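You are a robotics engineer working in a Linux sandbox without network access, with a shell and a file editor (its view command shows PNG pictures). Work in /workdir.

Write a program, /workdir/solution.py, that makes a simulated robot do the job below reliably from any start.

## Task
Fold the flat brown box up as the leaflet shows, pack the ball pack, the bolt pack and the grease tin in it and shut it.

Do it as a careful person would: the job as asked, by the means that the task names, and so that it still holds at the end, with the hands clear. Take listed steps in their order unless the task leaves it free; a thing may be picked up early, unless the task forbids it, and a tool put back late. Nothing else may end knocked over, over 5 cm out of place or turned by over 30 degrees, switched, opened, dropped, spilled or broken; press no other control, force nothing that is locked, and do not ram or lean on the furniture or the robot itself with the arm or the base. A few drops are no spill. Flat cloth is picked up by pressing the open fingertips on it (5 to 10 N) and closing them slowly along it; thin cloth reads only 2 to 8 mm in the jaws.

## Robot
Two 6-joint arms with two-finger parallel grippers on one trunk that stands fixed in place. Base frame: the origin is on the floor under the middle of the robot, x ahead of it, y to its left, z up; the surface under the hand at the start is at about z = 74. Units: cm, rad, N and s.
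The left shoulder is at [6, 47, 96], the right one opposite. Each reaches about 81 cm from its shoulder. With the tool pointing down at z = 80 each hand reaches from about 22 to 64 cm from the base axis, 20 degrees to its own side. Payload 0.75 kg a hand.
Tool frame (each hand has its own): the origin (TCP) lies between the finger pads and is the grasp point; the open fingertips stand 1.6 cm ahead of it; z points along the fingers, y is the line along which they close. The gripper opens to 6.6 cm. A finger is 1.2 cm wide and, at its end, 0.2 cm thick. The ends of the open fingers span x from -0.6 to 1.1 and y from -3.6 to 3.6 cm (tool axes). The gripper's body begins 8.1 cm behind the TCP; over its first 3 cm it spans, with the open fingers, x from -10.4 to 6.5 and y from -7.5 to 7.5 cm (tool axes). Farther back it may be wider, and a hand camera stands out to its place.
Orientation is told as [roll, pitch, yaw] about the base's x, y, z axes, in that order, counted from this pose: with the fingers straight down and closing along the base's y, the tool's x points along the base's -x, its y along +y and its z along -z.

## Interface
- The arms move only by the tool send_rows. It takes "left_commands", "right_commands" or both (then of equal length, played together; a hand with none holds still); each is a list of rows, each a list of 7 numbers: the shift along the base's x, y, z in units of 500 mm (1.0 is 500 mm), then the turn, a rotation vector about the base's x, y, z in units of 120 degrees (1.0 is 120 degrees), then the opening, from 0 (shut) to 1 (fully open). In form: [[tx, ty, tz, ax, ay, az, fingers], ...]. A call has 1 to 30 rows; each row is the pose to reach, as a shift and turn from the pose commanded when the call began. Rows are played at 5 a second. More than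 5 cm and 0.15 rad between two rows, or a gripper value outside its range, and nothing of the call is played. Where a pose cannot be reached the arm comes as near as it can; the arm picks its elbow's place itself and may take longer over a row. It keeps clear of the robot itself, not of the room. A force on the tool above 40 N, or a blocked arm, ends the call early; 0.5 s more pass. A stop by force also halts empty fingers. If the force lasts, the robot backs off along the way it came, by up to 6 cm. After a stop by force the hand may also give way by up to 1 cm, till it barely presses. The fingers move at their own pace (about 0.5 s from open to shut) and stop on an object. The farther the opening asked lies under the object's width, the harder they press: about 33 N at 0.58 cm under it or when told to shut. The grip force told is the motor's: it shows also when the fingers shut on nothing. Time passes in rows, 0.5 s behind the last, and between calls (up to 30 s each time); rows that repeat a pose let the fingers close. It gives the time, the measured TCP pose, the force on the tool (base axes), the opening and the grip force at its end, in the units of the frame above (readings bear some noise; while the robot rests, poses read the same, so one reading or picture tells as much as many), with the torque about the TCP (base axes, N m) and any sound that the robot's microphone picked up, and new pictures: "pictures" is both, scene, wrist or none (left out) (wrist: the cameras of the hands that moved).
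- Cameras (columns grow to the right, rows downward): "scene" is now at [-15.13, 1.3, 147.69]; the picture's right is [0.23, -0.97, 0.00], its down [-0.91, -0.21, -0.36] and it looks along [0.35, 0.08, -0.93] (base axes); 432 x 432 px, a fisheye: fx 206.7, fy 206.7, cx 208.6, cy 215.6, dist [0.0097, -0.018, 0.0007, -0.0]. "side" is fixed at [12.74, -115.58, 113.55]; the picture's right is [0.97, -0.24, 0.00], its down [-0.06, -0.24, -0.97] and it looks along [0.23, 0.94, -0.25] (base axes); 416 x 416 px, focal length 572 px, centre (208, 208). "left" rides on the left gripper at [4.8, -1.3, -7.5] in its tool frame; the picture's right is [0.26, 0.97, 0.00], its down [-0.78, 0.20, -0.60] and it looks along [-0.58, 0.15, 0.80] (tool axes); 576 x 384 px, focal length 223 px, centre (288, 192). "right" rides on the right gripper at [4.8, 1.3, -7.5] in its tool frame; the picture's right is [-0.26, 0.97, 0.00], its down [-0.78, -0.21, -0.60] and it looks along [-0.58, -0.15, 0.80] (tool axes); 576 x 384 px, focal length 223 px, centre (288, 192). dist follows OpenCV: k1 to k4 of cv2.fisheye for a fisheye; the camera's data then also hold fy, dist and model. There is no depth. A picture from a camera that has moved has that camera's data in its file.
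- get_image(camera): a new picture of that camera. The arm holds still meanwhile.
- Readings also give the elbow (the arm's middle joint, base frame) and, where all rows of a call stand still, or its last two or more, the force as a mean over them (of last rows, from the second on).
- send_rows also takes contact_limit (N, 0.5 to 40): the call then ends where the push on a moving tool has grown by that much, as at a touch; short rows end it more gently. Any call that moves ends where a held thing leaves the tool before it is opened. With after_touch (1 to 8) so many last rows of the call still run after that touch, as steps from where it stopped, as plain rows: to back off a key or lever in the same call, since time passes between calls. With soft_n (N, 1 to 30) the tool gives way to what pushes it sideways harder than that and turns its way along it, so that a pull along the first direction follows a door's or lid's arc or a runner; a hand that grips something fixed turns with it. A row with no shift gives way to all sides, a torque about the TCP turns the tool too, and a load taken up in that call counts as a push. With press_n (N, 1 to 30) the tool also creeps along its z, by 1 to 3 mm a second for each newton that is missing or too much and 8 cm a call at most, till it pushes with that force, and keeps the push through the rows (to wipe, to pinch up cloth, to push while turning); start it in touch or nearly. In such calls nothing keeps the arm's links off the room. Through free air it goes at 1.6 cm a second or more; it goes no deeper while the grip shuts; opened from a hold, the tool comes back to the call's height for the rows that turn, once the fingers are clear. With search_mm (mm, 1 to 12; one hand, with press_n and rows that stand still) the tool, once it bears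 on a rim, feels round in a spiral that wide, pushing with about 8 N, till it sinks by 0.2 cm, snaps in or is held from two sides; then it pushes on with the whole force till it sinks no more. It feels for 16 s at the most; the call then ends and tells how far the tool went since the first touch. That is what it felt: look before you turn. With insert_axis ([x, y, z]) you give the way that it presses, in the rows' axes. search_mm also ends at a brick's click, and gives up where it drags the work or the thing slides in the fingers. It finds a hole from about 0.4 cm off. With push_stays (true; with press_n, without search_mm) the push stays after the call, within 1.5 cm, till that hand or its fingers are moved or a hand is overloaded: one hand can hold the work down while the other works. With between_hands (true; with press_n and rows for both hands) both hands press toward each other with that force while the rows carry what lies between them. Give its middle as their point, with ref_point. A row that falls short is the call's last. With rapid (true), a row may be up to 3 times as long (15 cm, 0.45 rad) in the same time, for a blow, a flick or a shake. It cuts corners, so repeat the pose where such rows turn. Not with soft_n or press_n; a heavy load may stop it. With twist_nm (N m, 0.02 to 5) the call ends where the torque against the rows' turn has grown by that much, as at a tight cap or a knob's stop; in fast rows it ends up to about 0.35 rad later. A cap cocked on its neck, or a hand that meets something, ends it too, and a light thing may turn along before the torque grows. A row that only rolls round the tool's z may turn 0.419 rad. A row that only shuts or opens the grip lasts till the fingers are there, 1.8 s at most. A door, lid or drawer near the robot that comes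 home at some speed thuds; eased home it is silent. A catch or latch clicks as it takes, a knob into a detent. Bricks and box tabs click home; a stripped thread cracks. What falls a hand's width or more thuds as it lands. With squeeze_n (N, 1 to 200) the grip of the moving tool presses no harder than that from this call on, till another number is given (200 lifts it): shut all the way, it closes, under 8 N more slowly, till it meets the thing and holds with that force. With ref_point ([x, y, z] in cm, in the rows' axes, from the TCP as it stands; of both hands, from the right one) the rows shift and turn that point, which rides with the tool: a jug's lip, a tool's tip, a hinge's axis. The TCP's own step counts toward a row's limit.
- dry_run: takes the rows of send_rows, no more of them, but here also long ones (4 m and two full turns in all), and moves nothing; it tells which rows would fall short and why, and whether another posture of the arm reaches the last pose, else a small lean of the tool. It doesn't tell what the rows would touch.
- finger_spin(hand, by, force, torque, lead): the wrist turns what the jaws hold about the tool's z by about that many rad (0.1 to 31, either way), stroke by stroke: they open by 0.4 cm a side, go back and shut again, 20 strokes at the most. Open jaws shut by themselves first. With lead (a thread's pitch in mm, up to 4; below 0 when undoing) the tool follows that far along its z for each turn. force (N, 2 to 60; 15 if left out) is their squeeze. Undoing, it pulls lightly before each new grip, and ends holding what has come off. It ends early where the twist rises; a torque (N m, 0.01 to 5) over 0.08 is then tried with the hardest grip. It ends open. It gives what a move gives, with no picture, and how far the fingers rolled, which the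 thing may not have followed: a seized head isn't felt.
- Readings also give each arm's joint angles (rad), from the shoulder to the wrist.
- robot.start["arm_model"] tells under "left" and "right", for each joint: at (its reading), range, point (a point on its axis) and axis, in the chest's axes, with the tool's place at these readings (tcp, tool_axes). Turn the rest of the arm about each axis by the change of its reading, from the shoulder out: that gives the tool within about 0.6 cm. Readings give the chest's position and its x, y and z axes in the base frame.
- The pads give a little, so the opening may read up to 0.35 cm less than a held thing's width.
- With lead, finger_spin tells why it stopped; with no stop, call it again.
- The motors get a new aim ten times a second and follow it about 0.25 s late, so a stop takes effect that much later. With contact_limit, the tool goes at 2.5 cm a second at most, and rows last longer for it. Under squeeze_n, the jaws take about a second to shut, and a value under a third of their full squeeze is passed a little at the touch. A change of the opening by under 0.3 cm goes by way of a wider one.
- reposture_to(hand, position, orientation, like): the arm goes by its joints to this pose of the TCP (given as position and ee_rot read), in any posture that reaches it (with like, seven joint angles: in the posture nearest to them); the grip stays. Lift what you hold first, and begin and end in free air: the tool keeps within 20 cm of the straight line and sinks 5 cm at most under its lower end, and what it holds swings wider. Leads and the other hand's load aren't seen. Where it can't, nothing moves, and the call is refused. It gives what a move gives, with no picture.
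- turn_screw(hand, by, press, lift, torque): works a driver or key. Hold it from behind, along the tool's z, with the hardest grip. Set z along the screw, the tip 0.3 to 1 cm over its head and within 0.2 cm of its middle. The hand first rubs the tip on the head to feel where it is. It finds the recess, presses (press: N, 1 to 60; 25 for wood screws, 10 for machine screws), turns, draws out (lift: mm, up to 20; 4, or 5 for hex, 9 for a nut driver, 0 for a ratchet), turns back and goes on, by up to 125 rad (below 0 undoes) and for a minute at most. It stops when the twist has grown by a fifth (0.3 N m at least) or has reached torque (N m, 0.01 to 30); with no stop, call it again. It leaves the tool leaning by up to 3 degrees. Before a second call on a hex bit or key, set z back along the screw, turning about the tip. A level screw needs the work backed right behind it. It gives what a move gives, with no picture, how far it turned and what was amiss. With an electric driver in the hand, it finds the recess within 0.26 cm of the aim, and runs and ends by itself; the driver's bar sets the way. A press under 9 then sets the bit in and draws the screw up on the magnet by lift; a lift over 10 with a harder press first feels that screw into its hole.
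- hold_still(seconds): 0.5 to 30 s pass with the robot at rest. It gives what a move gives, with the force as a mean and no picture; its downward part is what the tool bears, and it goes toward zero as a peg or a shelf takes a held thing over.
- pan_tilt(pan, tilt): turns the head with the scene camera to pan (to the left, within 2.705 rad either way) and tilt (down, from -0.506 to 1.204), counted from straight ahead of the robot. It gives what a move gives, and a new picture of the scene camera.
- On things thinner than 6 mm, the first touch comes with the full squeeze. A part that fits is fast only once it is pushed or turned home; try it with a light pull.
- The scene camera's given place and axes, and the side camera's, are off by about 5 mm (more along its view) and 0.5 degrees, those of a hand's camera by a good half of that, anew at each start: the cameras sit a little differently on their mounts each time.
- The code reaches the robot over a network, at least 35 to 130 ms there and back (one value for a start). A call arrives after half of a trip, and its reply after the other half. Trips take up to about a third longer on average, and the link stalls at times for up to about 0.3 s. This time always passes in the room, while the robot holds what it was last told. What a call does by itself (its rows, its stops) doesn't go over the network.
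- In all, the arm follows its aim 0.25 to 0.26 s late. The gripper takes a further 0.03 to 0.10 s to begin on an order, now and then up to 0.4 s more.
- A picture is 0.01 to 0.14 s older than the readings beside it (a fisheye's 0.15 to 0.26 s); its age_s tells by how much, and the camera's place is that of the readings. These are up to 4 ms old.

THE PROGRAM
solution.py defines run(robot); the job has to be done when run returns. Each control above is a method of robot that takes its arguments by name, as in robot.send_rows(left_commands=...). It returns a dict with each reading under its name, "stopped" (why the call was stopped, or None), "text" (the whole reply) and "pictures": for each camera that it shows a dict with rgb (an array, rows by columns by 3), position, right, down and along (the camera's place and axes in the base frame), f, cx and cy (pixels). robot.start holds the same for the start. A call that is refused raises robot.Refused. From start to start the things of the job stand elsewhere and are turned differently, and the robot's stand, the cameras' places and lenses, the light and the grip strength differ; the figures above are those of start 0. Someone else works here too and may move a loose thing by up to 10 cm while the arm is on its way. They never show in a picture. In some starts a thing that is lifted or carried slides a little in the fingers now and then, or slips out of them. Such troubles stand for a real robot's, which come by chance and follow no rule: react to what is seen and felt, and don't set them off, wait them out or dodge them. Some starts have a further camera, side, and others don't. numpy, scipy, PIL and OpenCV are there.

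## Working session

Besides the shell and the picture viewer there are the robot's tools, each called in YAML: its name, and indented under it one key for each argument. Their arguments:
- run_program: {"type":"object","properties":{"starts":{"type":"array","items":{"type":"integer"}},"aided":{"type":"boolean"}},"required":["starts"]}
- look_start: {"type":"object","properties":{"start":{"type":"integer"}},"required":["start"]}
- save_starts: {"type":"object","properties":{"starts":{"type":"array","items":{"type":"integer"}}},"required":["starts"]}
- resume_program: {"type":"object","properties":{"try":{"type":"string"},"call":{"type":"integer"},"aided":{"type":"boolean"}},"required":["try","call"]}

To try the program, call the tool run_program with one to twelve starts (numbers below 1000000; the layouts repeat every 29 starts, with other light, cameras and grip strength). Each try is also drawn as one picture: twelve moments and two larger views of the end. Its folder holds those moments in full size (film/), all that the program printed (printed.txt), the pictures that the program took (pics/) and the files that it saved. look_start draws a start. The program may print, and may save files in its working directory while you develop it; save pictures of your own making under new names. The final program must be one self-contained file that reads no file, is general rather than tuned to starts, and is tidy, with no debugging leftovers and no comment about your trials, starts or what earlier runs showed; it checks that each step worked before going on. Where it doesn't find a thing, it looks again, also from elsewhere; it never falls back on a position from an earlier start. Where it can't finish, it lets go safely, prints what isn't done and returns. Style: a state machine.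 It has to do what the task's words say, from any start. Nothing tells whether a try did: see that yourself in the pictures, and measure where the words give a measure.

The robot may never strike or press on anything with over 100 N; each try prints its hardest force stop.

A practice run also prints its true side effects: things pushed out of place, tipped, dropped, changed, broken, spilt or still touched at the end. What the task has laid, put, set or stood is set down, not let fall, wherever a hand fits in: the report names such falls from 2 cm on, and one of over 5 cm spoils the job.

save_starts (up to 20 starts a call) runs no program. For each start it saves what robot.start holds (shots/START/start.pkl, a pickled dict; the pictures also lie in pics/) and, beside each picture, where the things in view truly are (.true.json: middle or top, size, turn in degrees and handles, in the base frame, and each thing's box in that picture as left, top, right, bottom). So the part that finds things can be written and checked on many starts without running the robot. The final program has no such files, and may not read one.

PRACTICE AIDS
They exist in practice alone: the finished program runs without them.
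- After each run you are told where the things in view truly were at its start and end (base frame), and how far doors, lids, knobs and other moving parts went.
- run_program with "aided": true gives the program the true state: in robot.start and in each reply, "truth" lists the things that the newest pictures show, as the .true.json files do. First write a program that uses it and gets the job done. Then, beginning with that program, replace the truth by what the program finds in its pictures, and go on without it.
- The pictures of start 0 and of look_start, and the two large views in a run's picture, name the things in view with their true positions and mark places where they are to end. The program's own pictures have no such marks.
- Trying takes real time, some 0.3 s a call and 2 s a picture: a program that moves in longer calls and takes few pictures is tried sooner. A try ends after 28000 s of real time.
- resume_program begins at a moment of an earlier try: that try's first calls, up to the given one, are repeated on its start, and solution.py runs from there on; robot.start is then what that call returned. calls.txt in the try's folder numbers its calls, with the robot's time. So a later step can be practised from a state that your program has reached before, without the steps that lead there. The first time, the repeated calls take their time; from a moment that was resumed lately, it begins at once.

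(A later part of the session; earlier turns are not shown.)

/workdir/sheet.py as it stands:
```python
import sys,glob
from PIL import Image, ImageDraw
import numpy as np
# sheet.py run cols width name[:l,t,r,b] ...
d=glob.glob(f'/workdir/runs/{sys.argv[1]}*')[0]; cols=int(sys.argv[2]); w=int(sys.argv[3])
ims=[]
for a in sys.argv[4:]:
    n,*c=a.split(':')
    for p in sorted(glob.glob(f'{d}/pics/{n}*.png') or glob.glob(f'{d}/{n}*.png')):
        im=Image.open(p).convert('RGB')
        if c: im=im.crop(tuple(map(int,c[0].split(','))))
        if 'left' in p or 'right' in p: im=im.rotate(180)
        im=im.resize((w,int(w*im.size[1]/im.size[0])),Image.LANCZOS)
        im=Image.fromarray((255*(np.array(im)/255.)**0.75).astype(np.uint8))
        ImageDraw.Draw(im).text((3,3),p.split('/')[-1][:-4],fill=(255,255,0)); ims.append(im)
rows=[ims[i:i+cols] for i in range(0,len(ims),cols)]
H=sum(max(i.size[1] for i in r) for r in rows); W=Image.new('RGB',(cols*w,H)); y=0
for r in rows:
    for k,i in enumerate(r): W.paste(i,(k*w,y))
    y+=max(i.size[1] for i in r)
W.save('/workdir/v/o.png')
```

```bash
cd /workdir && cat src/a_geom.py && cat src/b_arm.py && cat src/e_items.py
```

```text
"""Folds a flat mailer box, packs three things in it and shuts it.

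A model of the hinged blank is fitted to the cameras' pictures, which also shows the arms' own errors. All motions are
given in the frame of that model. The job runs as a state machine (see the end of the file): a state that finds
something amiss lets go, looks for the box again and is repeated.
"""

import re
from collections import Counter
from contextlib import suppress
from functools import partial
from itertools import product

import cv2
import numpy as np
from scipy.linalg import block_diag
from scipy.ndimage import map_coordinates
from scipy.spatial.transform import Rotation

TABLE = 74.0
HANDS = ("left", "right")
X, Y, Z = np.eye(3)


# ---------------------------------------------------------------- geometry (cm)

def vec(*values):
    return np.array(values, float)


def unit(v):
    return v / np.maximum(np.linalg.norm(v, axis=-1, keepdims=True), 1e-9)


def spin(axis, angle):
    """Rotation matrix about a unit axis, in radians."""
    x, y, z = axis
    k = np.array([[0, -z, y], [z, 0, -x], [-y, x, 0]], float)
    return np.eye(3) + np.sin(angle) * k + (1 - np.cos(angle)) * k @ k


def turn(axis, degrees):
    return spin(axis, np.radians(degrees))


def rotvec(rotation):
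    return Rotation.from_matrix(rotation).as_rotvec()


def matrix(vector):
    return Rotation.from_rotvec(vector).as_matrix()


def polar(radius, degrees):
    return radius * np.cos(np.radians(degrees)), radius * np.sin(np.radians(degrees))


# ---------------------------------------------------------------- the blank
# Box frame: origin on the table under the middle of the box floor, y toward the
# front wall, x toward the far side wall. Outlines run anticlockwise on the flat blank.

CARD = 0.28
SIDE_X, SIDE_Y, END_Y, WALL = 8.65, 7.8, 8.15, 5.3
LID_X, LID_Y, FLAP_Y, INNER_Y, INNER_END = 8.17, -13.45, -28.75, 14.15, 19.2


def mirror_x(outline):
    return [(-x, y) for x, y in reversed(outline)]


def mirror_y(outline):
    return [(x, -y) for x, y in reversed(outline)]


def symmetric(half):
    return half + mirror_x(half)


SIDE = [(SIDE_X, -SIDE_Y), (13.95, -SIDE_Y), (13.95, SIDE_Y), (SIDE_X, SIDE_Y)]
EAR = [(8.95, SIDE_Y), (13.75, SIDE_Y), (13.75, 11.9), (12.75, 13.75), (8.95, 13.75)]
WING = [(LID_X, -27.8), (12.45, -26.3), (12.45, -19.2), (11.6, -16.9), (10.35, -15.2), (9.2, -14.25), (LID_X, -14.0)]
PANELS = {  # name: parent, a point on the crease, the crease's axis, outline
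    "floor": (None, (0, 0), X, symmetric([(SIDE_X, -END_Y), (SIDE_X, END_Y)])),
    "far side": ("floor", (SIDE_X, 0), -Y, SIDE),
    "near side": ("floor", (-SIDE_X, 0), Y, mirror_x(SIDE)),
    "far front ear": ("far side", (0, SIDE_Y), X, EAR),
    "near front ear": ("near side", (0, SIDE_Y), X, mirror_x(EAR)),
    "far back ear": ("far side", (0, -SIDE_Y), -X, mirror_y(EAR)),
    "near back ear": ("near side", (0, -SIDE_Y), -X, mirror_x(mirror_y(EAR))),
    "front wall": ("floor", (0, END_Y), X, symmetric([(SIDE_X, END_Y), (SIDE_X, 13.45)])),
    "wall top": ("front wall", (0, 13.45), X, symmetric([(8.3, 13.45), (8.3, INNER_Y)])),
    "inner wall": ("wall top", (0, INNER_Y), X, symmetric([(8.22, INNER_Y), (8.22, INNER_END)])),
    "back wall": ("floor", (0, -END_Y), -X, symmetric([(SIDE_X, LID_Y), (SIDE_X, -END_Y)])),
    "lid": ("back wall", (0, LID_Y), -X, symmetric([(LID_X, FLAP_Y), (LID_X, LID_Y)])),
    "far wing": ("lid", (LID_X, 0), -Y, WING),
    "near wing": ("lid", (-LID_X, 0), Y, mirror_x(WING)),
    "flap": ("lid", (0, FLAP_Y), -X, symmetric([(6.5, -33.05), (7.6, FLAP_Y)])),
}
NAMES = list(PANELS)
CREASES = NAMES[1:]
END_NAMES = {1: "far", -1: "near"}
OUTLINES = [np.array([(x, y, 0) for x, y in PANELS[name][3]], float) for name in NAMES]


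def carries(crease, panel):
    """Whether the panel moves when that crease is folded."""
    return panel is not None and (panel == crease or carries(crease, PANELS[panel][0]))


def edge_samples(spacing=0.5):
    """Points along all panel edges: the point, its outward normal and its panel's number."""
    found = []
    for number, outline in enumerate(OUTLINES):
        for a, b in zip(outline, np.roll(outline, -1, 0)):
            count = int(np.linalg.norm(b - a) / spacing)
            found += [(a + (b - a) * (k + 0.5) / count, np.cross(unit(b - a), Z), number) for k in range(count)]
    return [np.array(column) for column in zip(*found)]


def face_samples(spacing=0.6):
    """Points spread over all panels: the point and its panel's number."""
    found = []
    for number, outline in enumerate(OUTLINES):
        xs, ys = (np.arange(values.min(), values.max(), spacing) for values in outline.T[:2])
        found += [(vec(x, y, 0), number) for x, y in product(xs, ys)
                  if cv2.pointPolygonTest(outline[:, :2].astype(np.float32), (float(x), float(y)), True) > 0.4]
    return [np.array(column) for column in zip(*found)]


EDGE_POINTS, EDGE_NORMALS, EDGE_PANELS = edge_samples()
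FACE_POINTS, FACE_PANELS = face_samples()
CARRIES = np.array([[carries(crease, panel) for crease in CREASES] for panel in NAMES])


def panel_poses(place, angles):
    """Rotations and shifts that take the flat panels to the base frame."""
    rotations, shifts = [spin(Z, place[2])], [vec(place[0], place[1], TABLE + CARD / 2)]
    for name, angle in zip(CREASES, angles):
        parent, point, axis, _ = PANELS[name]
        k, fold, point = NAMES.index(parent), spin(axis, angle), vec(*point, 0)
        rotations.append(rotations[k] @ fold)
        shifts.append(shifts[k] + rotations[k] @ (point - fold @ point))
    return np.array(rotations), np.array(shifts)


def first_card(poses, eye, targets):
    """How far each ray from the eye goes till it meets card; 1 is the way to its target."""
    nearest = np.full(len(targets), np.inf)
    for rotation, shift, outline in zip(*poses, OUTLINES):
        start, rays = (eye - shift) @ rotation, (targets - eye) @ rotation
        way = -start[2] / np.where(np.abs(rays[:, 2]) < 1e-9, 1e-9, rays[:, 2])
        offset = (start + way[:, None] * rays)[:, None] - outline
        sides = np.roll(outline, -1, 0) - outline
        inside = (sides[:, 0] * offset[..., 1] >= sides[:, 1] * offset[..., 0]).all(1)
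        nearest = np.where(inside & (way > 0), np.minimum(nearest, way), nearest)
    return nearest


# ---------------------------------------------------------------- the arms

UPPER_ARM, FOREARM, HAND = vec(6, 0, 30), vec(0, 0, 30), vec(0, 0, 20)
TOOL_DOWN = np.diag([-1.0, 1.0, -1.0])
TIP = vec(0.38, 0, 1.55)  # between the fingertips, tool frame
OPEN, EASY_REACH = 6.6, 57.5
FRICTION_LAG = vec(0.0053, 0.0115, 0.007, 0.002, 0.0013, 0.004)  # rad; the shoulder's goes with its load
SAG = vec(0, 0.0054, 0.001, 0, 0.004, 0)  # rad per N m of the hand's weight
STIFFNESS = vec(80, 250, 200, 25, 120, 25)  # N m per rad


class Goal:
    """Where a hand's fingertips are to be, how wide, and the force they are to exert."""

    def __init__(self, tip, rotation, width, push=(0, 0, 0)):
        self.tip, self.rotation, self.width, self.push = vec(*tip), rotation, width, vec(*push)

    def toward(self, other, part):
        rotation = matrix(part * rotvec(other.rotation @ self.rotation.T)) @ self.rotation
        return Goal(self.tip + part * (other.tip - self.tip), rotation,
                    self.width + part * (other.width - self.width), self.push + part * (other.push - self.push))


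class Arm:
    """Turns goals into rows, making up for the joints' offsets, friction, sag and softness."""

    def __init__(self, name, reading):
        self.name = name
        self.side = 1 if name == "left" else -1
        self.shoulder = vec(6, 47 * self.side, 96)
        self.offsets, self.stretch = np.zeros(6), np.zeros(3)
        self.lag, self.load = FRICTION_LAG, np.ones(6)
        self.doubt = np.diag(np.square(np.r_[np.zeros(6), 0.2 * FRICTION_LAG]))
        self.read(reading)
        self.goal = Goal(*self.true_tip(), min(self.width, OPEN))
        self.restart()

    def forward(self, q):
        """TCP, tool axes, Jacobian and joint places."""
        roll = -self.side * Z
        point, rotation, axes, points = self.shoulder, np.eye(3), [], []
        for axis, angle, link in zip((roll, Y, Y, roll, Y, roll), q, (0 * Z, UPPER_ARM, FOREARM, 0 * Z, 0 * Z, HAND)):
            axes.append(rotation @ axis)
            points.append(point)
            rotation = rotation @ spin(axis, angle)
            point = point + rotation @ link
        axes, points = np.array(axes), np.array(points)
        return point, rotation, np.vstack([np.cross(axes, point - points).T, axes.T]), points

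    def inverse(self, point, rotation, q):
        scale = vec(1, 1, 1, 20, 20, 20)
        for _ in range(25):
            at, axes, jacobian, _ = self.forward(q)
            error = scale * np.r_[point - at, rotvec(rotation @ axes.T)]
            if np.linalg.norm(error) < 0.003:
                break
            jacobian = scale[:, None] * jacobian
            step = np.linalg.solve(jacobian.T @ jacobian + 0.5 * np.eye(6), jacobian.T @ error)
            q = q + step * min(1, 0.3 / max(np.abs(step).max(), 1e-9))
            q[2] = max(q[2], 0.3)
        return q

    def read(self, reading):
        self.position = vec(*reading[self.name + "_position"])
        self.axes = Rotation.from_euler("xyz", reading[self.name + "_ee_rot"]).as_matrix() @ TOOL_DOWN
        self.width = reading[self.name + "_grip_width"]
        self.force = vec(*reading[self.name + "_ft_force"])
        self.q = self.inverse(self.position, self.axes, np.delete(reading[self.name + "_joint angles"], 2))

    def restart(self):
        """Takes the command to be what holds the arm where it stands."""
        self.command = Goal(*self.forward(self.q - self.give(self.q, 0 * Z)[0])[:2], self.goal.width)
        self.goal = Goal(*self.true_tip(), self.goal.width)
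        self.wanted = self.learnt_at = self.q
        self.lead, self.bias = np.zeros(6), np.zeros(6)
        self.doubt[:6, :6] += np.diag(np.square([0.6] * 3 + [0.02] * 3))

    def true_tip(self, q=None):
        point, rotation = self.forward((self.q if q is None else q) + self.offsets)[:2]
        return point + rotation @ (self.stretch + TIP), rotation

    def overreach(self, tip, rotation):
        """How much farther the wrist would be from the shoulder than it goes with ease."""
        distance = np.linalg.norm(tip - rotation @ (TIP + HAND) - self.shoulder, axis=-1)
        return np.maximum(distance - EASY_REACH, 0)

    def within_reach(self, goal):
        """The goal, drawn toward the shoulder as far as need be."""
        inward = unit((self.shoulder - goal.tip) * (1, 1, 0))
        return Goal(goal.tip + 1.2 * self.overreach(goal.tip, goal.rotation) * inward, goal.rotation, goal.width)

    def present(self):
        """The last goal, as it stands with what is now known of the arm."""
        return Goal(*self.true_tip(self.wanted), self.goal.width, self.goal.push)

    def give(self, q, push):
        """How far the joints sink under the hand's weight, and yield to a push of the fingertips."""
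        _, rotation, jacobian, _ = self.forward(q)

        def torque(lever, force):
            return jacobian.T @ np.r_[force, np.cross(rotation @ lever, force)] / 100

        return SAG * torque(-12 * Z, -9 * Z), -torque(TIP, push) / STIFFNESS

    def aim(self, goal):
        """The command that takes the arm on to this goal."""
        true = self.inverse(goal.tip - goal.rotation @ (self.stretch + TIP), goal.rotation, self.wanted + self.offsets)
        q = true - self.offsets
        self.lead = np.clip(self.lead + 6 * (q - self.wanted) / FRICTION_LAG, -1, 1)
        self.wanted, self.goal = q, goal
        point, rotation, jacobian, _ = self.forward(q)
        sag, strain = self.give(q, goal.push)
        self.load[1] = max(abs(sag[1] + 0.6 * strain[1]) / 0.022, 0.25)
        bias = np.r_[self.bias[:3], rotation @ self.bias[3:]]
        twist = jacobian @ (self.lead * self.load * self.lag - sag - strain) - bias
        return Goal(point + twist[:3], matrix(twist[3:]) @ rotation, goal.width)

    def rows(self, commands):
        """The commands as rows for the robot, counted from the last one sent."""
        origin, self.command = self.command, commands[-1]
        return [np.r_[(command.tip - origin.tip) / 50, rotvec(command.rotation @ origin.rotation.T) / np.radians(120),
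                      np.clip(command.width / OPEN, 0, 1)].tolist() for command in commands]

    def learn(self):
        """Learns the command's bias and the joints' lag from where the arm came to rest in free air."""
        point, rotation, jacobian, _ = self.forward(self.wanted)
        error = np.r_[self.position - point, rotvec(self.axes @ rotation.T)]
        drift = 0.6 + 2 * np.linalg.norm(self.q - self.learnt_at)
        self.doubt[:6, :6] += np.diag(np.square(drift * vec(0.08, 0.08, 0.08, 0.003, 0.003, 0.003)))
        stuck = jacobian * self.lag * np.where(np.abs(self.lead) < 1, 0.7, 0.15)
        effect = np.c_[block_diag(np.eye(3), rotation), -jacobian * self.lead * self.load]
        noise = stuck @ stuck.T + np.diag(np.square([0.03] * 3 + [0.002] * 3))
        spread = effect @ self.doubt @ effect.T + noise
        gain = self.doubt @ effect.T @ np.linalg.inv(spread) / max(error @ np.linalg.solve(spread, error) / 12, 1)
        self.bias, self.lag = self.bias + gain[:6] @ error, np.clip(self.lag + gain[6:] @ error, 0, 2 * FRICTION_LAG)
        self.doubt = self.doubt - gain @ effect @ self.doubt
        self.wanted = self.learnt_at = self.q

    def spheres(self):
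        """Balls that cover the arm, as rows of x, y, z and radius."""
        point, rotation, _, joints = self.forward(self.q + self.offsets)
        shoulder, elbow, wrist, gripper = *joints[[1, 2, 4]], point - 10 * rotation[:, 2]
        chain = [(shoulder, elbow, 5.0), (elbow, wrist, 4.5), (wrist, gripper, 4.5)]
        balls = [(*(a + (b - a) * t), radius) for a, b, radius in chain for t in np.linspace(0, 1, 8)]
        parts = [(0, y, -8.5, 3.2) for y in (-6, -3, 0, 3, 6)]
        parts += [(-8.5, 0, -12, 3.8), (-5, 0, -13, 2.5), (5, 0, -8, 2.5)]
        parts += [(0.2, s * (self.width / 2 + out), z, radius) for s in (-1, 1)
                  for out, z, radius in ((0.2, 0.8, 1.1), (0.6, -0.8, 1.7), (1.1, -2.6, 2.4), (1.5, -4.8, 3.2))]
        return np.array(balls + [(*(point + rotation @ (self.stretch + part[:3])), part[3]) for part in parts])


# ---------------------------------------------------------------- seeing the table and the things to pack

ITEM_HEIGHT, GRIP_HEIGHT = 2.0, 0.6
WITHIN_REACH = ((20, 71), (-9, 47))  # of the left hand, in x and y


class Item:
    """A thing to pack: its top is a rim of one colour round a white label."""

    def __init__(self, name, tint, size, label, berth):
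        self.name, self.tint, self.size, self.label, self.berth = name, tint, vec(*size), vec(*label), vec(*berth, CARD)
        self.round = size[0] == size[1]
        self.centre, self.yaw, self.fell = None, 0.0, False

    def template(self, cell, yaw):
        """Weights that reward colour on the rim and punish it on the label and round the thing."""
        steps = np.arange(-int(5 / cell), int(5 / cell) + 1) * cell
        local = np.stack(np.meshgrid(steps, steps, indexing="ij"), -1) @ turn(Z, yaw)[:2, :2]

        def beyond(size):
            return np.linalg.norm(local, axis=-1) - size[0] / 2 if self.round else (np.abs(local) - size / 2).max(-1)

        label, body = beyond(self.label), beyond(self.size)
        parts = ((label > 0) & (body < 0), 1), ((label < 0) & (label > -1), -1), ((body > 1.0) & (body < 2.0), -0.9)
        return sum(weight * part / part.sum() for part, weight in parts).astype(np.float32)

    def find(self, camera, near=None, floor=0.0):
        """Searches the table or the box's floor, near a point or all over. Returns whether the thing shows there."""
        bounds, cell, enough = (WITHIN_REACH, 0.15, 0.26) if near is None else (near[:2, None] + (-6, 6), 0.1, 0.2)
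        xs, ys = (np.arange(low - 5, high + 5, cell) for low, high in bounds)
        plan = camera.plan_view(xs, ys, TABLE + floor + ITEM_HEIGHT).astype(np.float32)
        logs = np.log(plan + 25)
        table = (plan.max(2) > 70) & (brownness(plan) < 0.3)
        if table.any():
            logs -= np.median(logs[table], 0)
        colour = np.clip(self.tint(*np.moveaxis(logs, 2, 0)), 0, None) * (plan.max(2) > 35)
        evidence = np.tanh(colour / 0.25).astype(np.float32)
        best = enough
        for yaw in [0] if self.round else np.arange(-90, 90, 4):
            template = self.template(cell, yaw)
            _, score, _, (column, row) = cv2.minMaxLoc(cv2.matchTemplate(evidence, template, cv2.TM_CCORR))
            if score > best:
                best, self.yaw = score, float(yaw)
                self.centre = vec(xs[row + len(template) // 2], ys[column + len(template) // 2], TABLE + floor)
        return best > enough


def things_to_pack():
    return [Item("ball pack", lambda r, g, b: np.minimum(b - g, (b - r) / 2), (5.4, 3.8), (4.65, 3.1), (-3.0, 2.7)),
            Item("bolt pack", lambda r, g, b: g - np.maximum(r, b), (5.6, 3.4), (4.85, 2.75), (3.1, 2.7)),
            Item("grease tin", lambda r, g, b: (r - g - 1.5 * np.abs(g - b)) / 2, (5.4, 5.4), (3.8, 3.8), (0, -3.5))]


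class Table:
    """From a picture of the scene: the table's near and left edges, the leaflet's foot, and where the table is bare."""

    CELL = 0.4

    def __init__(self, camera):
        xs, ys = np.arange(14, 76, self.CELL), np.arange(-50, 56, self.CELL)
        self.points = np.stack(np.broadcast_arrays(xs[:, None], ys[None], TABLE), -1)
        plan = cv2.GaussianBlur(camera.plan_view(xs, ys, TABLE).astype(np.float32), (0, 0), 0.8)
        middle = (xs > 33) & (xs < 58)
        plan /= np.median(plan[middle][:, (ys > 15) & (ys < 27)])
        along_x, along_y = (np.roll(plan, -2, k) - np.roll(plan, 2, k) for k in (0, 1))
        self.left = self.first_edge(ys, np.percentile(np.abs(along_y[middle]).max(2), 40, 0), ys > 22, 0.07)
        brightening = np.clip(along_x.min(2) / 0.15, 0, 1) * (ys < self.left)
        lengths = self.CELL * brightening.sum(1)
        self.near = self.first_edge(xs[::-1], lengths[::-1], xs[::-1] < 38, 26)
        self.leaflet = self.first_edge(xs, brightening[:, (ys > -25) & (ys < -5)].mean(1), xs > self.near + 20, 0.5)
        self.cluttered = np.hypot(np.abs(along_x).max(2), np.abs(along_y).max(2)) > 0.25
        self.cluttered &= (xs[:, None] > self.near + 1.5) & (ys < self.left - 1.5)
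        self.aside = min(self.left - 3.6, INNER_END + 8)  # the y at which things are out of the card's way

    @staticmethod
    def first_edge(places, strengths, allowed, enough):
        for k in np.flatnonzero(allowed[:-4]):
            if strengths[k] > enough:
                weights = np.clip(strengths[k:k + 6] - enough, 0, None)
                return weights @ places[k:k + 6] / weights.sum()
        raise Trouble("the table's edges and the leaflet don't all show")

    def bare_spots(self, vacated):
        """Points well on the table that have nothing near them, once a thing is taken from the vacated point."""
        self.cluttered &= np.linalg.norm(self.points - vacated, axis=-1) > 6.5
        room = self.CELL * cv2.distanceTransform((~self.cluttered).astype(np.uint8), cv2.DIST_L2, 5)
        x, y, _ = np.moveaxis(self.points, 2, 0)
        return self.points[(room > 4.2) & (x > max(self.near + 3.8, 30)) & (y < self.left - 3.2)]
```

```bash
cd /workdir && python3 sheet.py 071_start58 3 520 321_right 322_scene 323_left 308_right 296_right 284_right 334_right 335_scene 337_left && sed -n 84,160p runs/071_start58/log.txt | grep -v "^      est" | cut -c1-260
```

```text
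258 favours {'back wall': 15.600000000000001, 'lid': 0.8} {'back wall': 3.9000000000000004, 'lid': 0.2} -> 0.61
258 favours {'back wall': 27.299999999999997, 'lid': 1.4} {'back wall': 15.600000000000001, 'lid': 0.8} -> 0.89
258 favours {'back wall': 39, 'lid': 2} {'back wall': 27.299999999999997, 'lid': 1.4} -> 0.75
258 see right 1 est[37.0 5.0] 4.1 T[37.2 5.0 74.1] 5 FS=91/90 NS=90/90 FFE=89/90 NFE=90/90 FBE=86/86 NBE=86/86 FW=89/90 WT=90/89 IW=90/91 BW=39/39 lid=2/-0 flap=-5/4
259 peek scene est[37.0 5.0] 4.1 T[37.2 5.0 74.1] 5 FS=91/90 NS=90/90 FFE=89/90 NFE=90/90 FBE=86/86 NBE=86/86 FW=89/90 WT=90/89 IW=90/91 BW=39/39 lid=2/-0 flap=-5/4
== fold the near wing 259 t=483
260 t=487 |l [0.19 2.10 0.32] d[0.08 -0.18 -0.10] e0.4 F[1 1 16] w6.54 |r [-11.72 -22.73 14.19] d[-0.06 0.18 0.07] e0.7 F[-3 -2 2] w4.50
261 t=488 |l [0.19 2.10 0.32] d[0.08 -0.18 -0.10] e0.4 F[-0 -0 15] w6.54 |r [-11.16 -20.54 11.78] d[0.03 -0.15 0.05] e0.2 F[-3 -3 2] w3.96
262 t=490 |l [0.19 2.10 0.32] d[0.08 -0.18 -0.10] e0.4 F[2 -0 15] w6.54 |r [-11.11 -20.49 11.78] d[0.09 -0.11 0.05] e0.9 F[-3 -3 3] w0.18
263 t=495 |l [0.19 2.10 0.32] d[0.08 -0.18 -0.10] e0.4 F[1 0 16] w6.54 |r [-6.93 -19.18 13.20] d[-0.23 -0.09 0.01] e1.0 F[-6 -2 1] w0.18
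265 t=505 |l [0.21 2.11 0.32] d[0.10 -0.17 -0.10] e0.4 F[1 0 16] w6.54 |r [-9.14 -19.07 13.38] d[0.10 -0.09 0.05] e0.5 F[4 3 -1] w0.18
266 t=507 |l [0.21 2.11 0.32] d[0.10 -0.17 -0.10] e0.4 F[1 -0 17] w6.54 |r [-9.18 -19.07 13.40] d[0.06 -0.09 0.07] e0.6 F[-0 0 -0] w2.97
267 t=510 |l [0.21 2.11 0.32] d[0.10 -0.17 -0.10] e0.4 F[1 1 17] w6.54 |r [0.13 -22.17 25.82] d[0.13 -0.17 -0.18] e0.7 F[-4 -5 -2] w6.61
268 favours {'near wing': 27.200000000000003} {'near wing': 6.800000000000001} -> 0.81
268 favours {'near wing': 47.599999999999994} {'near wing': 27.200000000000003} -> 0.7
268 favours {'near wing': 68} {'near wing': 47.599999999999994} -> 0.56
268 see right 1 est[37.0 5.1] 4.3 T[37.3 5.0 74.1] 5 FS=91/90 NS=90/90 FFE=89/90 NFE=90/90 FBE=86/86 NBE=86/86 FW=90/90 WT=90/89 IW=90/91 BW=38/39 lid=3/-1 NWG=68/68 flap=-5/-5
269 peek scene est[37.0 5.1] 4.3 T[37.3 5.0 74.1] 5 FS=91/90 NS=90/90 FFE=89/90 NFE=90/90 FBE=86/86 NBE=86/86 FW=90/90 WT=90/89 IW=90/91 BW=38/39 lid=3/-1 NWG=68/68 flap=-5/-5
== fold the far wing 269 t=510
270 t=513 |l [0.24 2.01 0.32] d[0.10 -0.17 -0.10] e0.4 F[1 -0 16] w6.54 |r [11.46 -22.80 14.21] d[-0.20 0.17 0.17] e0.5 F[1 -0 2] w4.47
271 t=515 |l [0.24 2.00 0.32] d[0.10 -0.18 -0.10] e0.4 F[1 0 15] w6.54 |r [11.21 -20.58 11.56] d[0.02 -0.13 -0.09] e0.1 F[-4 -1 2] w3.97
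272 t=516 |l [0.25 2.01 0.32] d[0.11 -0.17 -0.10] e0.4 F[0 1 16] w6.54 |r [11.35 -20.44 11.63] d[0.15 0.02 -0.02] e0.5 F[-2 -2 2] w0.19
273 t=522 |l [0.25 2.00 0.32] d[0.11 -0.18 -0.10] e0.4 F[1 -1 16] w6.55 |r [6.83 -19.07 13.30] d[0.13 0.09 0.18] e0.6 F[7 2 -0] w0.18
275 t=532 |l [0.22 1.99 0.32] d[0.08 -0.19 -0.10] e0.4 F[0 -1 17] w6.55 |r [9.30 -19.10 13.27] d[0.06 -0.06 0.02] e0.5 F[-6 -2 0] w0.18
276 t=533 |l [0.22 1.99 0.32] d[0.08 -0.19 -0.10] e0.4 F[1 -0 16] w6.55 |r [9.28 -19.10 13.28] d[0.04 -0.06 0.03] e0.5 F[-2 -0 1] w2.97
277 t=536 |l [0.22 1.99 0.32] d[0.08 -0.19 -0.10] e0.4 F[0 0 16] w6.55 |r [0.16 -21.96 26.21] d[0.16 0.04 0.21] e0.4 F[5 3 0] w6.59
278 favours {'far wing': 27.200000000000003} {'far wing': 6.800000000000001} -> 0.58
278 favours {'far wing': 47.599999999999994} {'far wing': 27.200000000000003} -> 0.7
278 favours {'far wing': 68} {'far wing': 47.599999999999994} -> 0.78
278 see right 1 est[37.0 4.9] 3.8 T[37.2 5.0 74.1] 5 FS=91/90 NS=90/90 FFE=89/90 NFE=90/90 FBE=86/86 NBE=86/86 FW=90/90 WT=90/89 IW=90/91 BW=38/38 lid=3/-0 FWG=68/68 NWG=67/68 flap=-5/-5
279 peek scene est[37.0 4.9] 3.8 T[37.2 5.0 74.1] 5 FS=91/90 NS=90/90 FFE=89/90 NFE=90/90 FBE=86/86 NBE=86/86 FW=90/90 WT=90/89 IW=90/91 BW=38/38 lid=3/-0 FWG=68/68 NWG=67/68 flap=-5/-5
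== fold the flap 279 t=536
280 t=538 |l [0.04 2.10 10.36] d[-0.03 -0.20 -0.05] e0.3 F[1 -0 -3] w6.58 |r [0.27 -21.82 26.20] d[0.13 0.04 0.20] e0.4 F[5 3 1] w6.59
281 t=540 |l [0.07 21.77 15.99] d[0.07 -0.23 -0.01] e0.6 F[4 -3 -1] w6.58 |r [0.23 -21.84 26.19] d[0.09 0.02 0.19] e0.4 F[4 2 -0] w6.59
282 t=544 |l [0.04 21.80 15.99] d[0.04 -0.20 -0.01] e0.6 F[4 -2 -1] w6.58 |r [0.03 -29.15 16.88] d[0.03 -0.20 -0.29] e0.4 F[2 -1 3] w4.50
283 t=546 |l [0.03 21.81 15.99] d[0.03 -0.19 -0.01] e0.6 F[3 -3 0] w6.58 |r [-0.11 -25.62 14.83] d[-0.11 0.10 0.02] e0.2 F[-2 -1 1] w3.98
284 t=548 |l [-0.00 21.84 15.96] d[-0.00 -0.16 -0.04] e0.6 F[3 -2 -1] w6.58 |r [-0.11 -25.63 14.76] d[-0.11 0.09 -0.05] e0.3 F[-2 -2 3] w0.20
285 t=554 |l [-1.48 31.74 15.98] d[-0.01 -0.14 -0.02] e0.6 F[2 -1 -1] w6.58 |r [0.00 -24.25 9.84] d[0.00 0.15 0.12] e0.8 F[-4 -4 3] w0.20
287 t=565 |l [-1.99 21.78 16.02] d[-0.04 -0.10 0.02] e0.5 F[2 -2 -1] w6.58 |r [-0.03 -22.31 15.65] d[-0.03 0.26 0.29] e0.1 F[-0 -2 -2] w0.20
288 t=566 |l [-1.99 21.78 16.02] d[-0.04 -0.10 0.02] e0.5 F[2 -2 -1] w6.58 |r [-0.03 -22.24 15.63] d[-0.03 0.33 0.27] e0.5 F[3 4 -1] w2.99
289 t=570 |l [-1.99 21.79 16.04] d[-0.04 -0.09 0.04] e0.5 F[1 -1 -1] w6.58 |r [0.04 -21.95 26.25] d[0.04 0.05 0.25] e0.5 F[5 4 1] w6.39
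291 see right 1 est[37.9 5.1] -0.6 T[38.3 5.0 74.1] 0 FS=91/90 NS=90/90 FFE=89/90 NFE=90/90 FBE=86/86 NBE=86/86 FW=90/90 WT=90/88 IW=90/91 BW=38/40 lid=3/0 FWG=66/68 NWG=66/68 flap=83/83
291 see scene 1 est[38.0 5.0] -0.8 T[38.3 5.0 74.1] 0 FS=92/90 NS=90/90 FFE=90/90 NFE=90/90 FBE=85/86 NBE=86/86 FW=90/90 WT=90/88 IW=90/91 BW=38/40 lid=3/0 FWG=67/68 NWG=67/68 flap=85/83
292 favours {'flap': 33.2} {'flap': 8.3} -> 0.95
292 favours {'flap': 58.099999999999994} {'flap': 33.2} -> 0.97
292 favours {'flap': 83} {'flap': 58.099999999999994} -> 0.5
292 see right 1 est[38.0 5.1] -1.0 T[38.3 5.0 74.1] 0 FS=92/90 NS=90/90 FFE=90/90 NFE=90/90 FBE=85/86 NBE=86/86 FW=90/90 WT=90/88 IW=90/91 BW=38/40 lid=3/0 FWG=66/68 NWG=66/68 flap=58/83
== TROUBLE fold the flap 292 the flap isn't up
293 t=573 |l [-2.84 21.61 16.05] d[-0.13 0.14 0.06] e0.1 F[1 -1 -1] w6.58 |r [-0.05 -22.12 26.25] d[0.06 0.03 0.25] e0.5 F[4 3 1] w6.39
294 t=574 |l [-2.81 22.39 19.72] d[-0.02 0.13 -0.17] e0.4 F[-0 -0 -2] w6.58 |r [-0.06 -22.13 26.25] d[0.05 0.02 0.25] e0.5 F[5 2 0] w6.39
295 t=576 |l [-4.89 26.32 19.91] d[-0.04 0.09 0.03] e0.5 F[3 -2 -1] w6.58 |r [-0.07 -22.14 26.25] d[0.04 0.01 0.25] e0.5 F[4 3 0] w6.39
```

View /workdir/v/o.png

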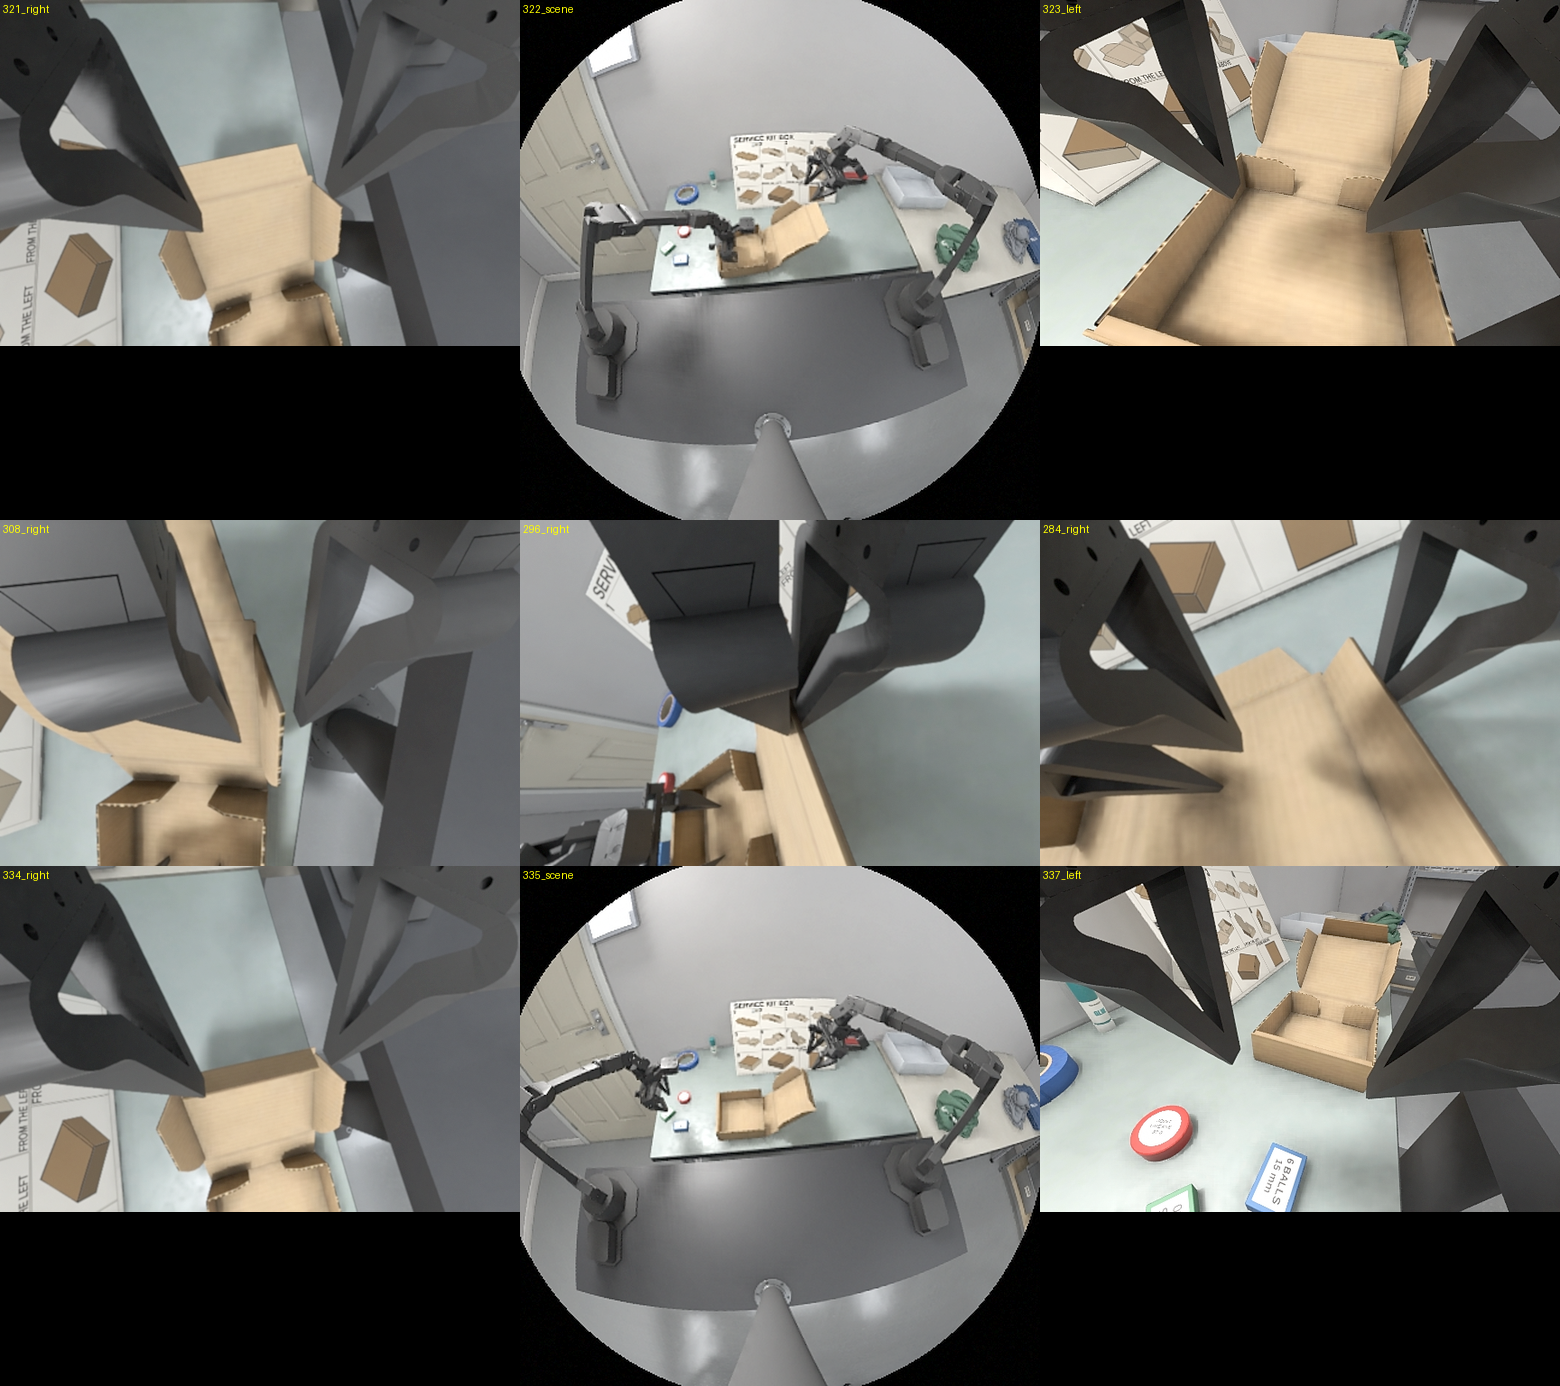

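```bash
cd /workdir && diff keep/src_069/f_job.py src/f_job.py | grep '^<' | cut -c3- ; cat dev/fake.py; cat dev/pry.py
```

```text
    def fold_wing(self, s):
        """Creases a wing while the lid still lies on the table; s is 1 for the far one and -1 for the near one."""
        wing = END_NAMES[s] + " wing"
        self.slide(ON_FLOOR, self.work_place(s, LID_X + TUCK), 11)
        hinge = Hinge(self.rig, "right", (s * LID_X, -25), s * X, TUCK, hand_axes(-90, -16 - 4 * s, 7 * s))
        pressing = hinge.with_hand(hand_axes(-90, -36, 7 * s))
        self.rig.move({"right": [self.rig.at((4 * s, -33, 9), hinge.rotation), hinge.at(TUCK + 0.8, 8)]})
        self.pin({"left": (-1.3 * s, -18.6, 28)}, HOLD)
        self.lift_edge(wing, hinge)
        self.press_over(pressing, 115, [pressing.at(4, 3), hinge.at(6, 9)])
        self.confirm("right", wing, 68)
        self.rig.rise("left", 8)

    def fold_flap(self):
        """Creases the flap while the lid still lies on the table, where it can be pinned."""
        self.slide(ON_FLOOR, self.work_place(-1, LID_X + TUCK), 11)
        hinge = Hinge(self.rig, "right", (3.5, FLAP_Y), -Y, TUCK, hand_axes(0, -17))
        pressing = hinge.with_hand(hand_axes(0, -35), 3)
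        self.rig.move({"right": [hinge.at(TUCK + 5, 9)]})
        self.pin({"left": (-0.8, -20, 36)}, HOLD)
        self.lift_edge("flap", hinge)
        self.press_over(pressing, 142, [pressing.at(2, 3), hinge.at(8, 9)])
        self.confirm("right", "flap", 85)
        self.rig.rise("left", 10)
        """Lifts the lid by its flap till a finger fits under it, then pushes the back wall up against its ears."""
        self.slide(ON_FLOOR, 37.5, 5)
        hinge = Hinge(rig, "right", (0, -END_Y), -Y, -FLAP_Y - END_Y + CARD / 2, hand_axes(0, -35))
        def on_flap(back, width, above=0, pull=0):
            lid = box.angle("lid") * (1 - pull / 7)
            point = box.point("flap", vec(0, FLAP_Y - 2.2, 0), {"back wall": back, "lid": lid})
            rotation = hand_axes(0, box.angle("flap") - 90 + 0.8 * back + lid)
            return rig.at(point + above * Z, rotation, width, vec(0, *polar(pull, 180 - back)))

        def under_lid(degrees):
            reach, height = np.subtract(polar(hinge.width, degrees), polar(2, max(degrees, 55)))
            return hinge.at(reach, height, 1.5 * polar(1, degrees)[1])

        holding = [rig.at((0, 2, CARD + height), hand_axes(0, 12), 0, -down * Z)
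                   for height, down in ((9, 0), (1.5, 0), (0, 0), (0, 14))]
        over_flap = [on_flap(box.angle("back wall"), 4, above) for above in (9, 4)]
        rig.move({"left": holding[:2], "right": over_flap}, rest=1, free=True)
        rig.look("right")
        start = box.angle("back wall")
        rig.move({"left": holding[2:], "right": [on_flap(start, 4)]}, step=1, rest=1)
        rig.grip("right", 0)
        require(self.arms["right"].width > 0.1, "the flap wasn't caught")
        lifting = [on_flap(back, 0, 0, min(2 * k, 7)) for k, back in enumerate(np.linspace(start, 34, 10))]
        rig.move({"right": lifting}, step=1, rest=15)
        box.expect("lid", box.angle("lid") / 2, 3)
        easing = [on_flap(back, 0, 0, pull) for back, pull in ((29, 5), (24, 3), (20, 1), (16, 0), (12, 0))]
        rig.move({"right": easing}, step=1)
        rig.grip("right", 4)
        behind = [on_flap(12, 4, 5), hinge.at(hinge.width + 3, 12), hinge.at(hinge.width + 1.5, 0.8)]
        rig.move({"right": behind}, rest=1, free=True)
        rig.move({"right": [under_lid(degrees) for degrees in range(7, 50, 6)]}, step=1.5, rest=1)
        rig.move({"right": [under_lid(degrees) for degrees in range(54, 97, 6)]}, step=1.5, rest=1)
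        leaving = [under_lid(degrees) for degrees in range(90, 49, -10)] + [hinge.at(17, 15), hinge.at(22, 18)]
        rig.move({"right": leaving}, step=2, rest=1, free=True)
# runs solution.py against an ideal kinematic robot (no vision, no checks): code slips, reach, joint limits, clearances
import pickle,sys,os,numpy as np,tempfile,json,glob
from scipy.spatial import cKDTree
from scipy.spatial.transform import Rotation
N=sys.argv[1] if len(sys.argv)>1 else '2'
S=pickle.load(open(f'/workdir/shots/{N}/start.pkl','rb'))
T={x['name']:x for x in json.load(open(glob.glob(f'/workdir/shots/{N}/pics/*scene.true.json')[0]))['things']}
src=open('/workdir/solution.py').read(); os.chdir(tempfile.mkdtemp()); g={'__name__':'solution'}; exec(compile(src,'solution.py','exec'),g)
vec,matrix,TIP=g['vec'],g['matrix'],g['TIP']
def grid(x,y,h,d=0.9):
    G=np.meshgrid(*[np.linspace(a,b,max(2,int((b-a)/d)+1)) for a,b in (x,y,h)]); return np.stack([G[0].ravel(),G[1].ravel(),1.55-G[2].ravel()],1)
BODY=np.vstack([grid((-2.5,2.5),(-7.6,7.6),(8.7,11.2)),grid((4,6.2),(-2.5,2.5),(8.6,10.8)),grid((-11.5,-3),(-2.3,2.3),(11.5,15.5)),grid((-3,3),(-3,3),(11,24))])
def cloud(w):
    P=[BODY]
    for h in np.arange(0,8.7,0.8):
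        t=min(h/6.2,1)
        for s in (-1,1): P.append(grid((-0.15-2.7*t,0.9+1.95*t),sorted((s*(w/2+0.4*t),s*(w/2+0.2+2.5*t))),(h,h)))
    return np.vstack(P)
LO=np.array([-3.05,-1.81,0.25,-3.05,-1.83,-3.05]); HI=np.array([3.05,1.22,3.1,3.05,2.2,3.05])
class R:
    class Refused(Exception): pass
    start=S; t=0
    def __init__(s):
        s.A={h:g['Arm'](h,S) for h in g['HANDS']}; s.P={h:[a.command.tip,a.command.rotation,a.q,6.6] for h,a in s.A.items()}; s.saved()
    def saved(s):
        if g['SAVED']:
            import base64
            for h,d in pickle.loads(base64.b64decode(g['SAVED']))['arms'].items(): s.P[h]=[d['command'][1]['tip'],d['command'][1]['rotation'],d['q'],6.6]
    def __getattr__(s,n):
        def f(**k):
            O={h:list(p) for h,p in s.P.items()}; warn={}; rows=[k.get(h+'_commands') for h in O]; cnt=max(len(r or []) for r in rows)
            s.t+=cnt*0.2+0.6+k.get('seconds',0)
            for i in range(cnt):
                for h,r in zip(O,rows):
                    if not r: continue
                    a=np.vstack([np.zeros(7),r]); assert len(r)<=30 and np.linalg.norm(np.diff(a[:,:3],axis=0),axis=1).max()<0.1
                    p=O[h][0]+50*np.array(r[i][:3]); Rm=matrix(np.radians(120)*np.array(r[i][3:6]))@O[h][1]; q=s.A[h].inverse(p,Rm,s.P[h][2]); s.P[h]=[p,Rm,q,r[i][6]*6.6]
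                    reach=np.linalg.norm(p-20*Rm[:,2]-vec(6,47*s.A[h].side,96))
                    if reach>58.5: warn[h+' reach']=max(warn.get(h+' reach',0),round(reach,1))
                    if (q<LO+0.1).any() or (q>HI-0.1).any(): warn[h+' joints']=np.round(np.degrees(q))
                    if abs(q[4])<0.4: warn[h+' q5']=min(warn.get(h+' q5',99),round(abs(np.degrees(q[4]))))
                if i%2==0 or i==cnt-1:
                    C={h:p[0]+cloud(p[3])@p[1].T for h,p in s.P.items()}
                    gap=cKDTree(C['left']).query(C['right'])[0].min()
                    if gap<2.5: warn['gap']=min(warn.get('gap',9),round(gap,1))
                    for h,P in C.items():
                        pl=np.min(np.hypot(np.maximum(P[:,0]-18,0),np.maximum(P[:,2]-83.3,0))); low=P[:len(BODY),2].min()-74
                        if pl<1.5: warn[h+' plate']=min(warn.get(h+' plate',9),round(pl,1))
                        B=g['DEV'].job.box; Rr,Sh=B.poses(); pts=np.vstack([np.einsum('nij,nj->ni',Rr[k],p)+Sh[k] for p,k in((g['FACE_POINTS'],g['FACE_PANELS']),(g['EDGE_POINTS'],g['EDGE_PANELS']))])
                        d,ix=cKDTree(pts).query(P[:len(BODY)])
                        if d.min()<1.5: warn[h+' box '+g['NAMES'][np.r_[g['FACE_PANELS'],g['EDGE_PANELS']][ix[d.argmin()]]]]=round(d.min(),1)
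                        for nm,Q in ((h+' leaflet',P),('card leaflet',pts)):
                            if leaf(Q)<1.0: warn[nm]=min(warn.get(nm,9),round(leaf(Q),1))
                        if low<2.8: warn[h+' low']=min(warn.get(h+' low',9),round(low,1))
            if warn: g['log']('WARN',g['DEV'].n+1,*[f'{k}={v}' for k,v in warn.items()])
            r=dict(S); r['text']=''; r['stopped']=None; r['clock']=s.t
            for h,(p,Rm,q,w) in s.P.items():
                r[h+'_position']=p; r[h+'_ee_rot']=Rotation.from_matrix(Rm@g['TOOL_DOWN']).as_euler('xyz'); r[h+'_joint angles']=np.insert(q,2,0)
                r[h+'_grip_width']=w if w>0.1 else HELD[0]
            return r
        return f
g['Arm'].give=lambda s,q,p:(np.zeros(6),np.zeros(6))
NL={0:(25,39),1:(25,39),2:(25,44),3:(25,44),4:(20,34),5:(20,34),6:(20,39),7:(30,39),8:(20,34),9:(20,49),10:(25,34),11:(25,39),12:(25,39),13:(30,44),14:(20,34),15:(20,34),16:(20,34),17:(30,44),18:(30,44),19:(20,34),20:(30,29),21:(25,34),22:(30,39),23:(20,34),24:(15,39),25:(20,44),26:(20,34),27:(25,29),28:(20,44)}
NEAR,LEFT=NL[int(N)]
def tinit(s,c):
    xs,ys=np.arange(14,76,.4),np.arange(-50,56,.4); s.points=np.stack(np.broadcast_arrays(xs[:,None],ys[None],74.),-1); s.near,s.left,s.leaflet=max(NEAR,22),LEFT,NEAR+35
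    s.cluttered=np.linalg.norm(s.points-(NEAR+47,LEFT-10,74),axis=-1)<5.5; s.aside=min(s.left-3.6,27.2)
g['Table'].__init__=tinit
def leaf(P):
    P=P[(P[:,1]>LEFT-74)&(P[:,1]<LEFT-32)&(P[:,2]<100.5)]
    return 9 if not len(P) else ((NEAR+35-P[:,0])*0.819+(P[:,2]-74)*0.574).min()
HELD=[0.28]; g['Arm'].learn=lambda s:None; g['require']=lambda *a,**k:None
g['Tracker'].locate=lambda s,v:1; g['Tracker'].update=lambda s,v:1; g['Tracker'].favours=lambda s,*a:1; g['Tracker'].find_mount=lambda s,v:True
_s=g['Tracker'].search
def search(s,v,t,st): return _s(s,v,t,st) if len(t)>60 else 1
g['Tracker'].search=search
_loc=g['Job'].slide
def find(s,*a,**k):
    if s.centre is None: s.centre=vec(*T[s.name]['centre'][:2],74); s.yaw=T[s.name]['yaw']
    HELD[0]=s.size[int(not g['DEV'].job.grip_for(s)[2])]; return True
g['Item'].find=find
_aim=g['Arm'].aim
def aim(s,goal): s.lag=np.zeros(6); return _aim(s,goal)
g['Arm'].aim=aim
g['Job'].pry=(lambda p:lambda s,*a:0*p(s,*a))(g['Job'].pry); g['FAKE']=True; g['Hinge'].angle=lambda s:180
g['run'](R()); t=open('log.txt').read(); i=t.find('Traceback')
import re
if len(sys.argv)>2: print(t)
else:
    cur={}
    for l in t.split('\n'):
        if l.startswith('WARN'):
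            for k,v in re.findall(r'([a-z][a-z0-9 ]*)=(\[[^]]*\]|[-0-9.]+)',l.split(' ',2)[2]):
                cur[k]=v if v[0]=='[' else (max if 'reach' in k else min)(float(v),cur.get(k,float(v)))
        elif l.startswith(('==','END')):
            print(' ',*[f'{k}={v}' for k,v in cur.items()],end='\n' if cur else ''); cur={}; print(l[:60],end=';')
    print()
if i>=0: print(t[i:])
import sys,re,glob,numpy as np
KEY={'fold up the far side':'FS','fold up the near side':'NS','fold up the front wall':'IW','fold the far wing':'FWG','fold the near wing':'NWG','fold the flap':'flap'}
res={}
for d in sorted(sum((glob.glob(f'/workdir/runs/{r}_*') for r in sys.argv[1:]),[])):
    L=[l.rstrip() for l in open(d+'/log.txt') if 'stops so far' not in l]; st=None
    for i,l in enumerate(L):
        m=re.match(r'== (.*) \d+ t=',l)
        if m: st=KEY.get(m[1])
        m=re.match(r'(\d+) pry (\d+)',l)
        if m:
            dd=np.array(re.search(r'd\[([^]]*)\]',L[i-1])[1].split(),float); F=np.array(re.search(r'F\[([^]]*)\]',L[i-1])[1].split(),float)
            sh=re.search(r'favours.*-> (.*)',L[i+1]); nxt=next(x for x in L[i+1:] if ' see ' in x); t=re.search(rf' {st}=[-0-9]+/([-0-9]+)',nxt)
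            res.setdefault(st,[]).append(f"{d.split('start')[1]}{'a' if m[2]=='13' else 'b'}:{np.linalg.norm(dd):.1f}"+(f"/{sh[1]}" if sh else '')+f">{t[1] if t else 0}")
for k,v in res.items(): print(k,*v)
```

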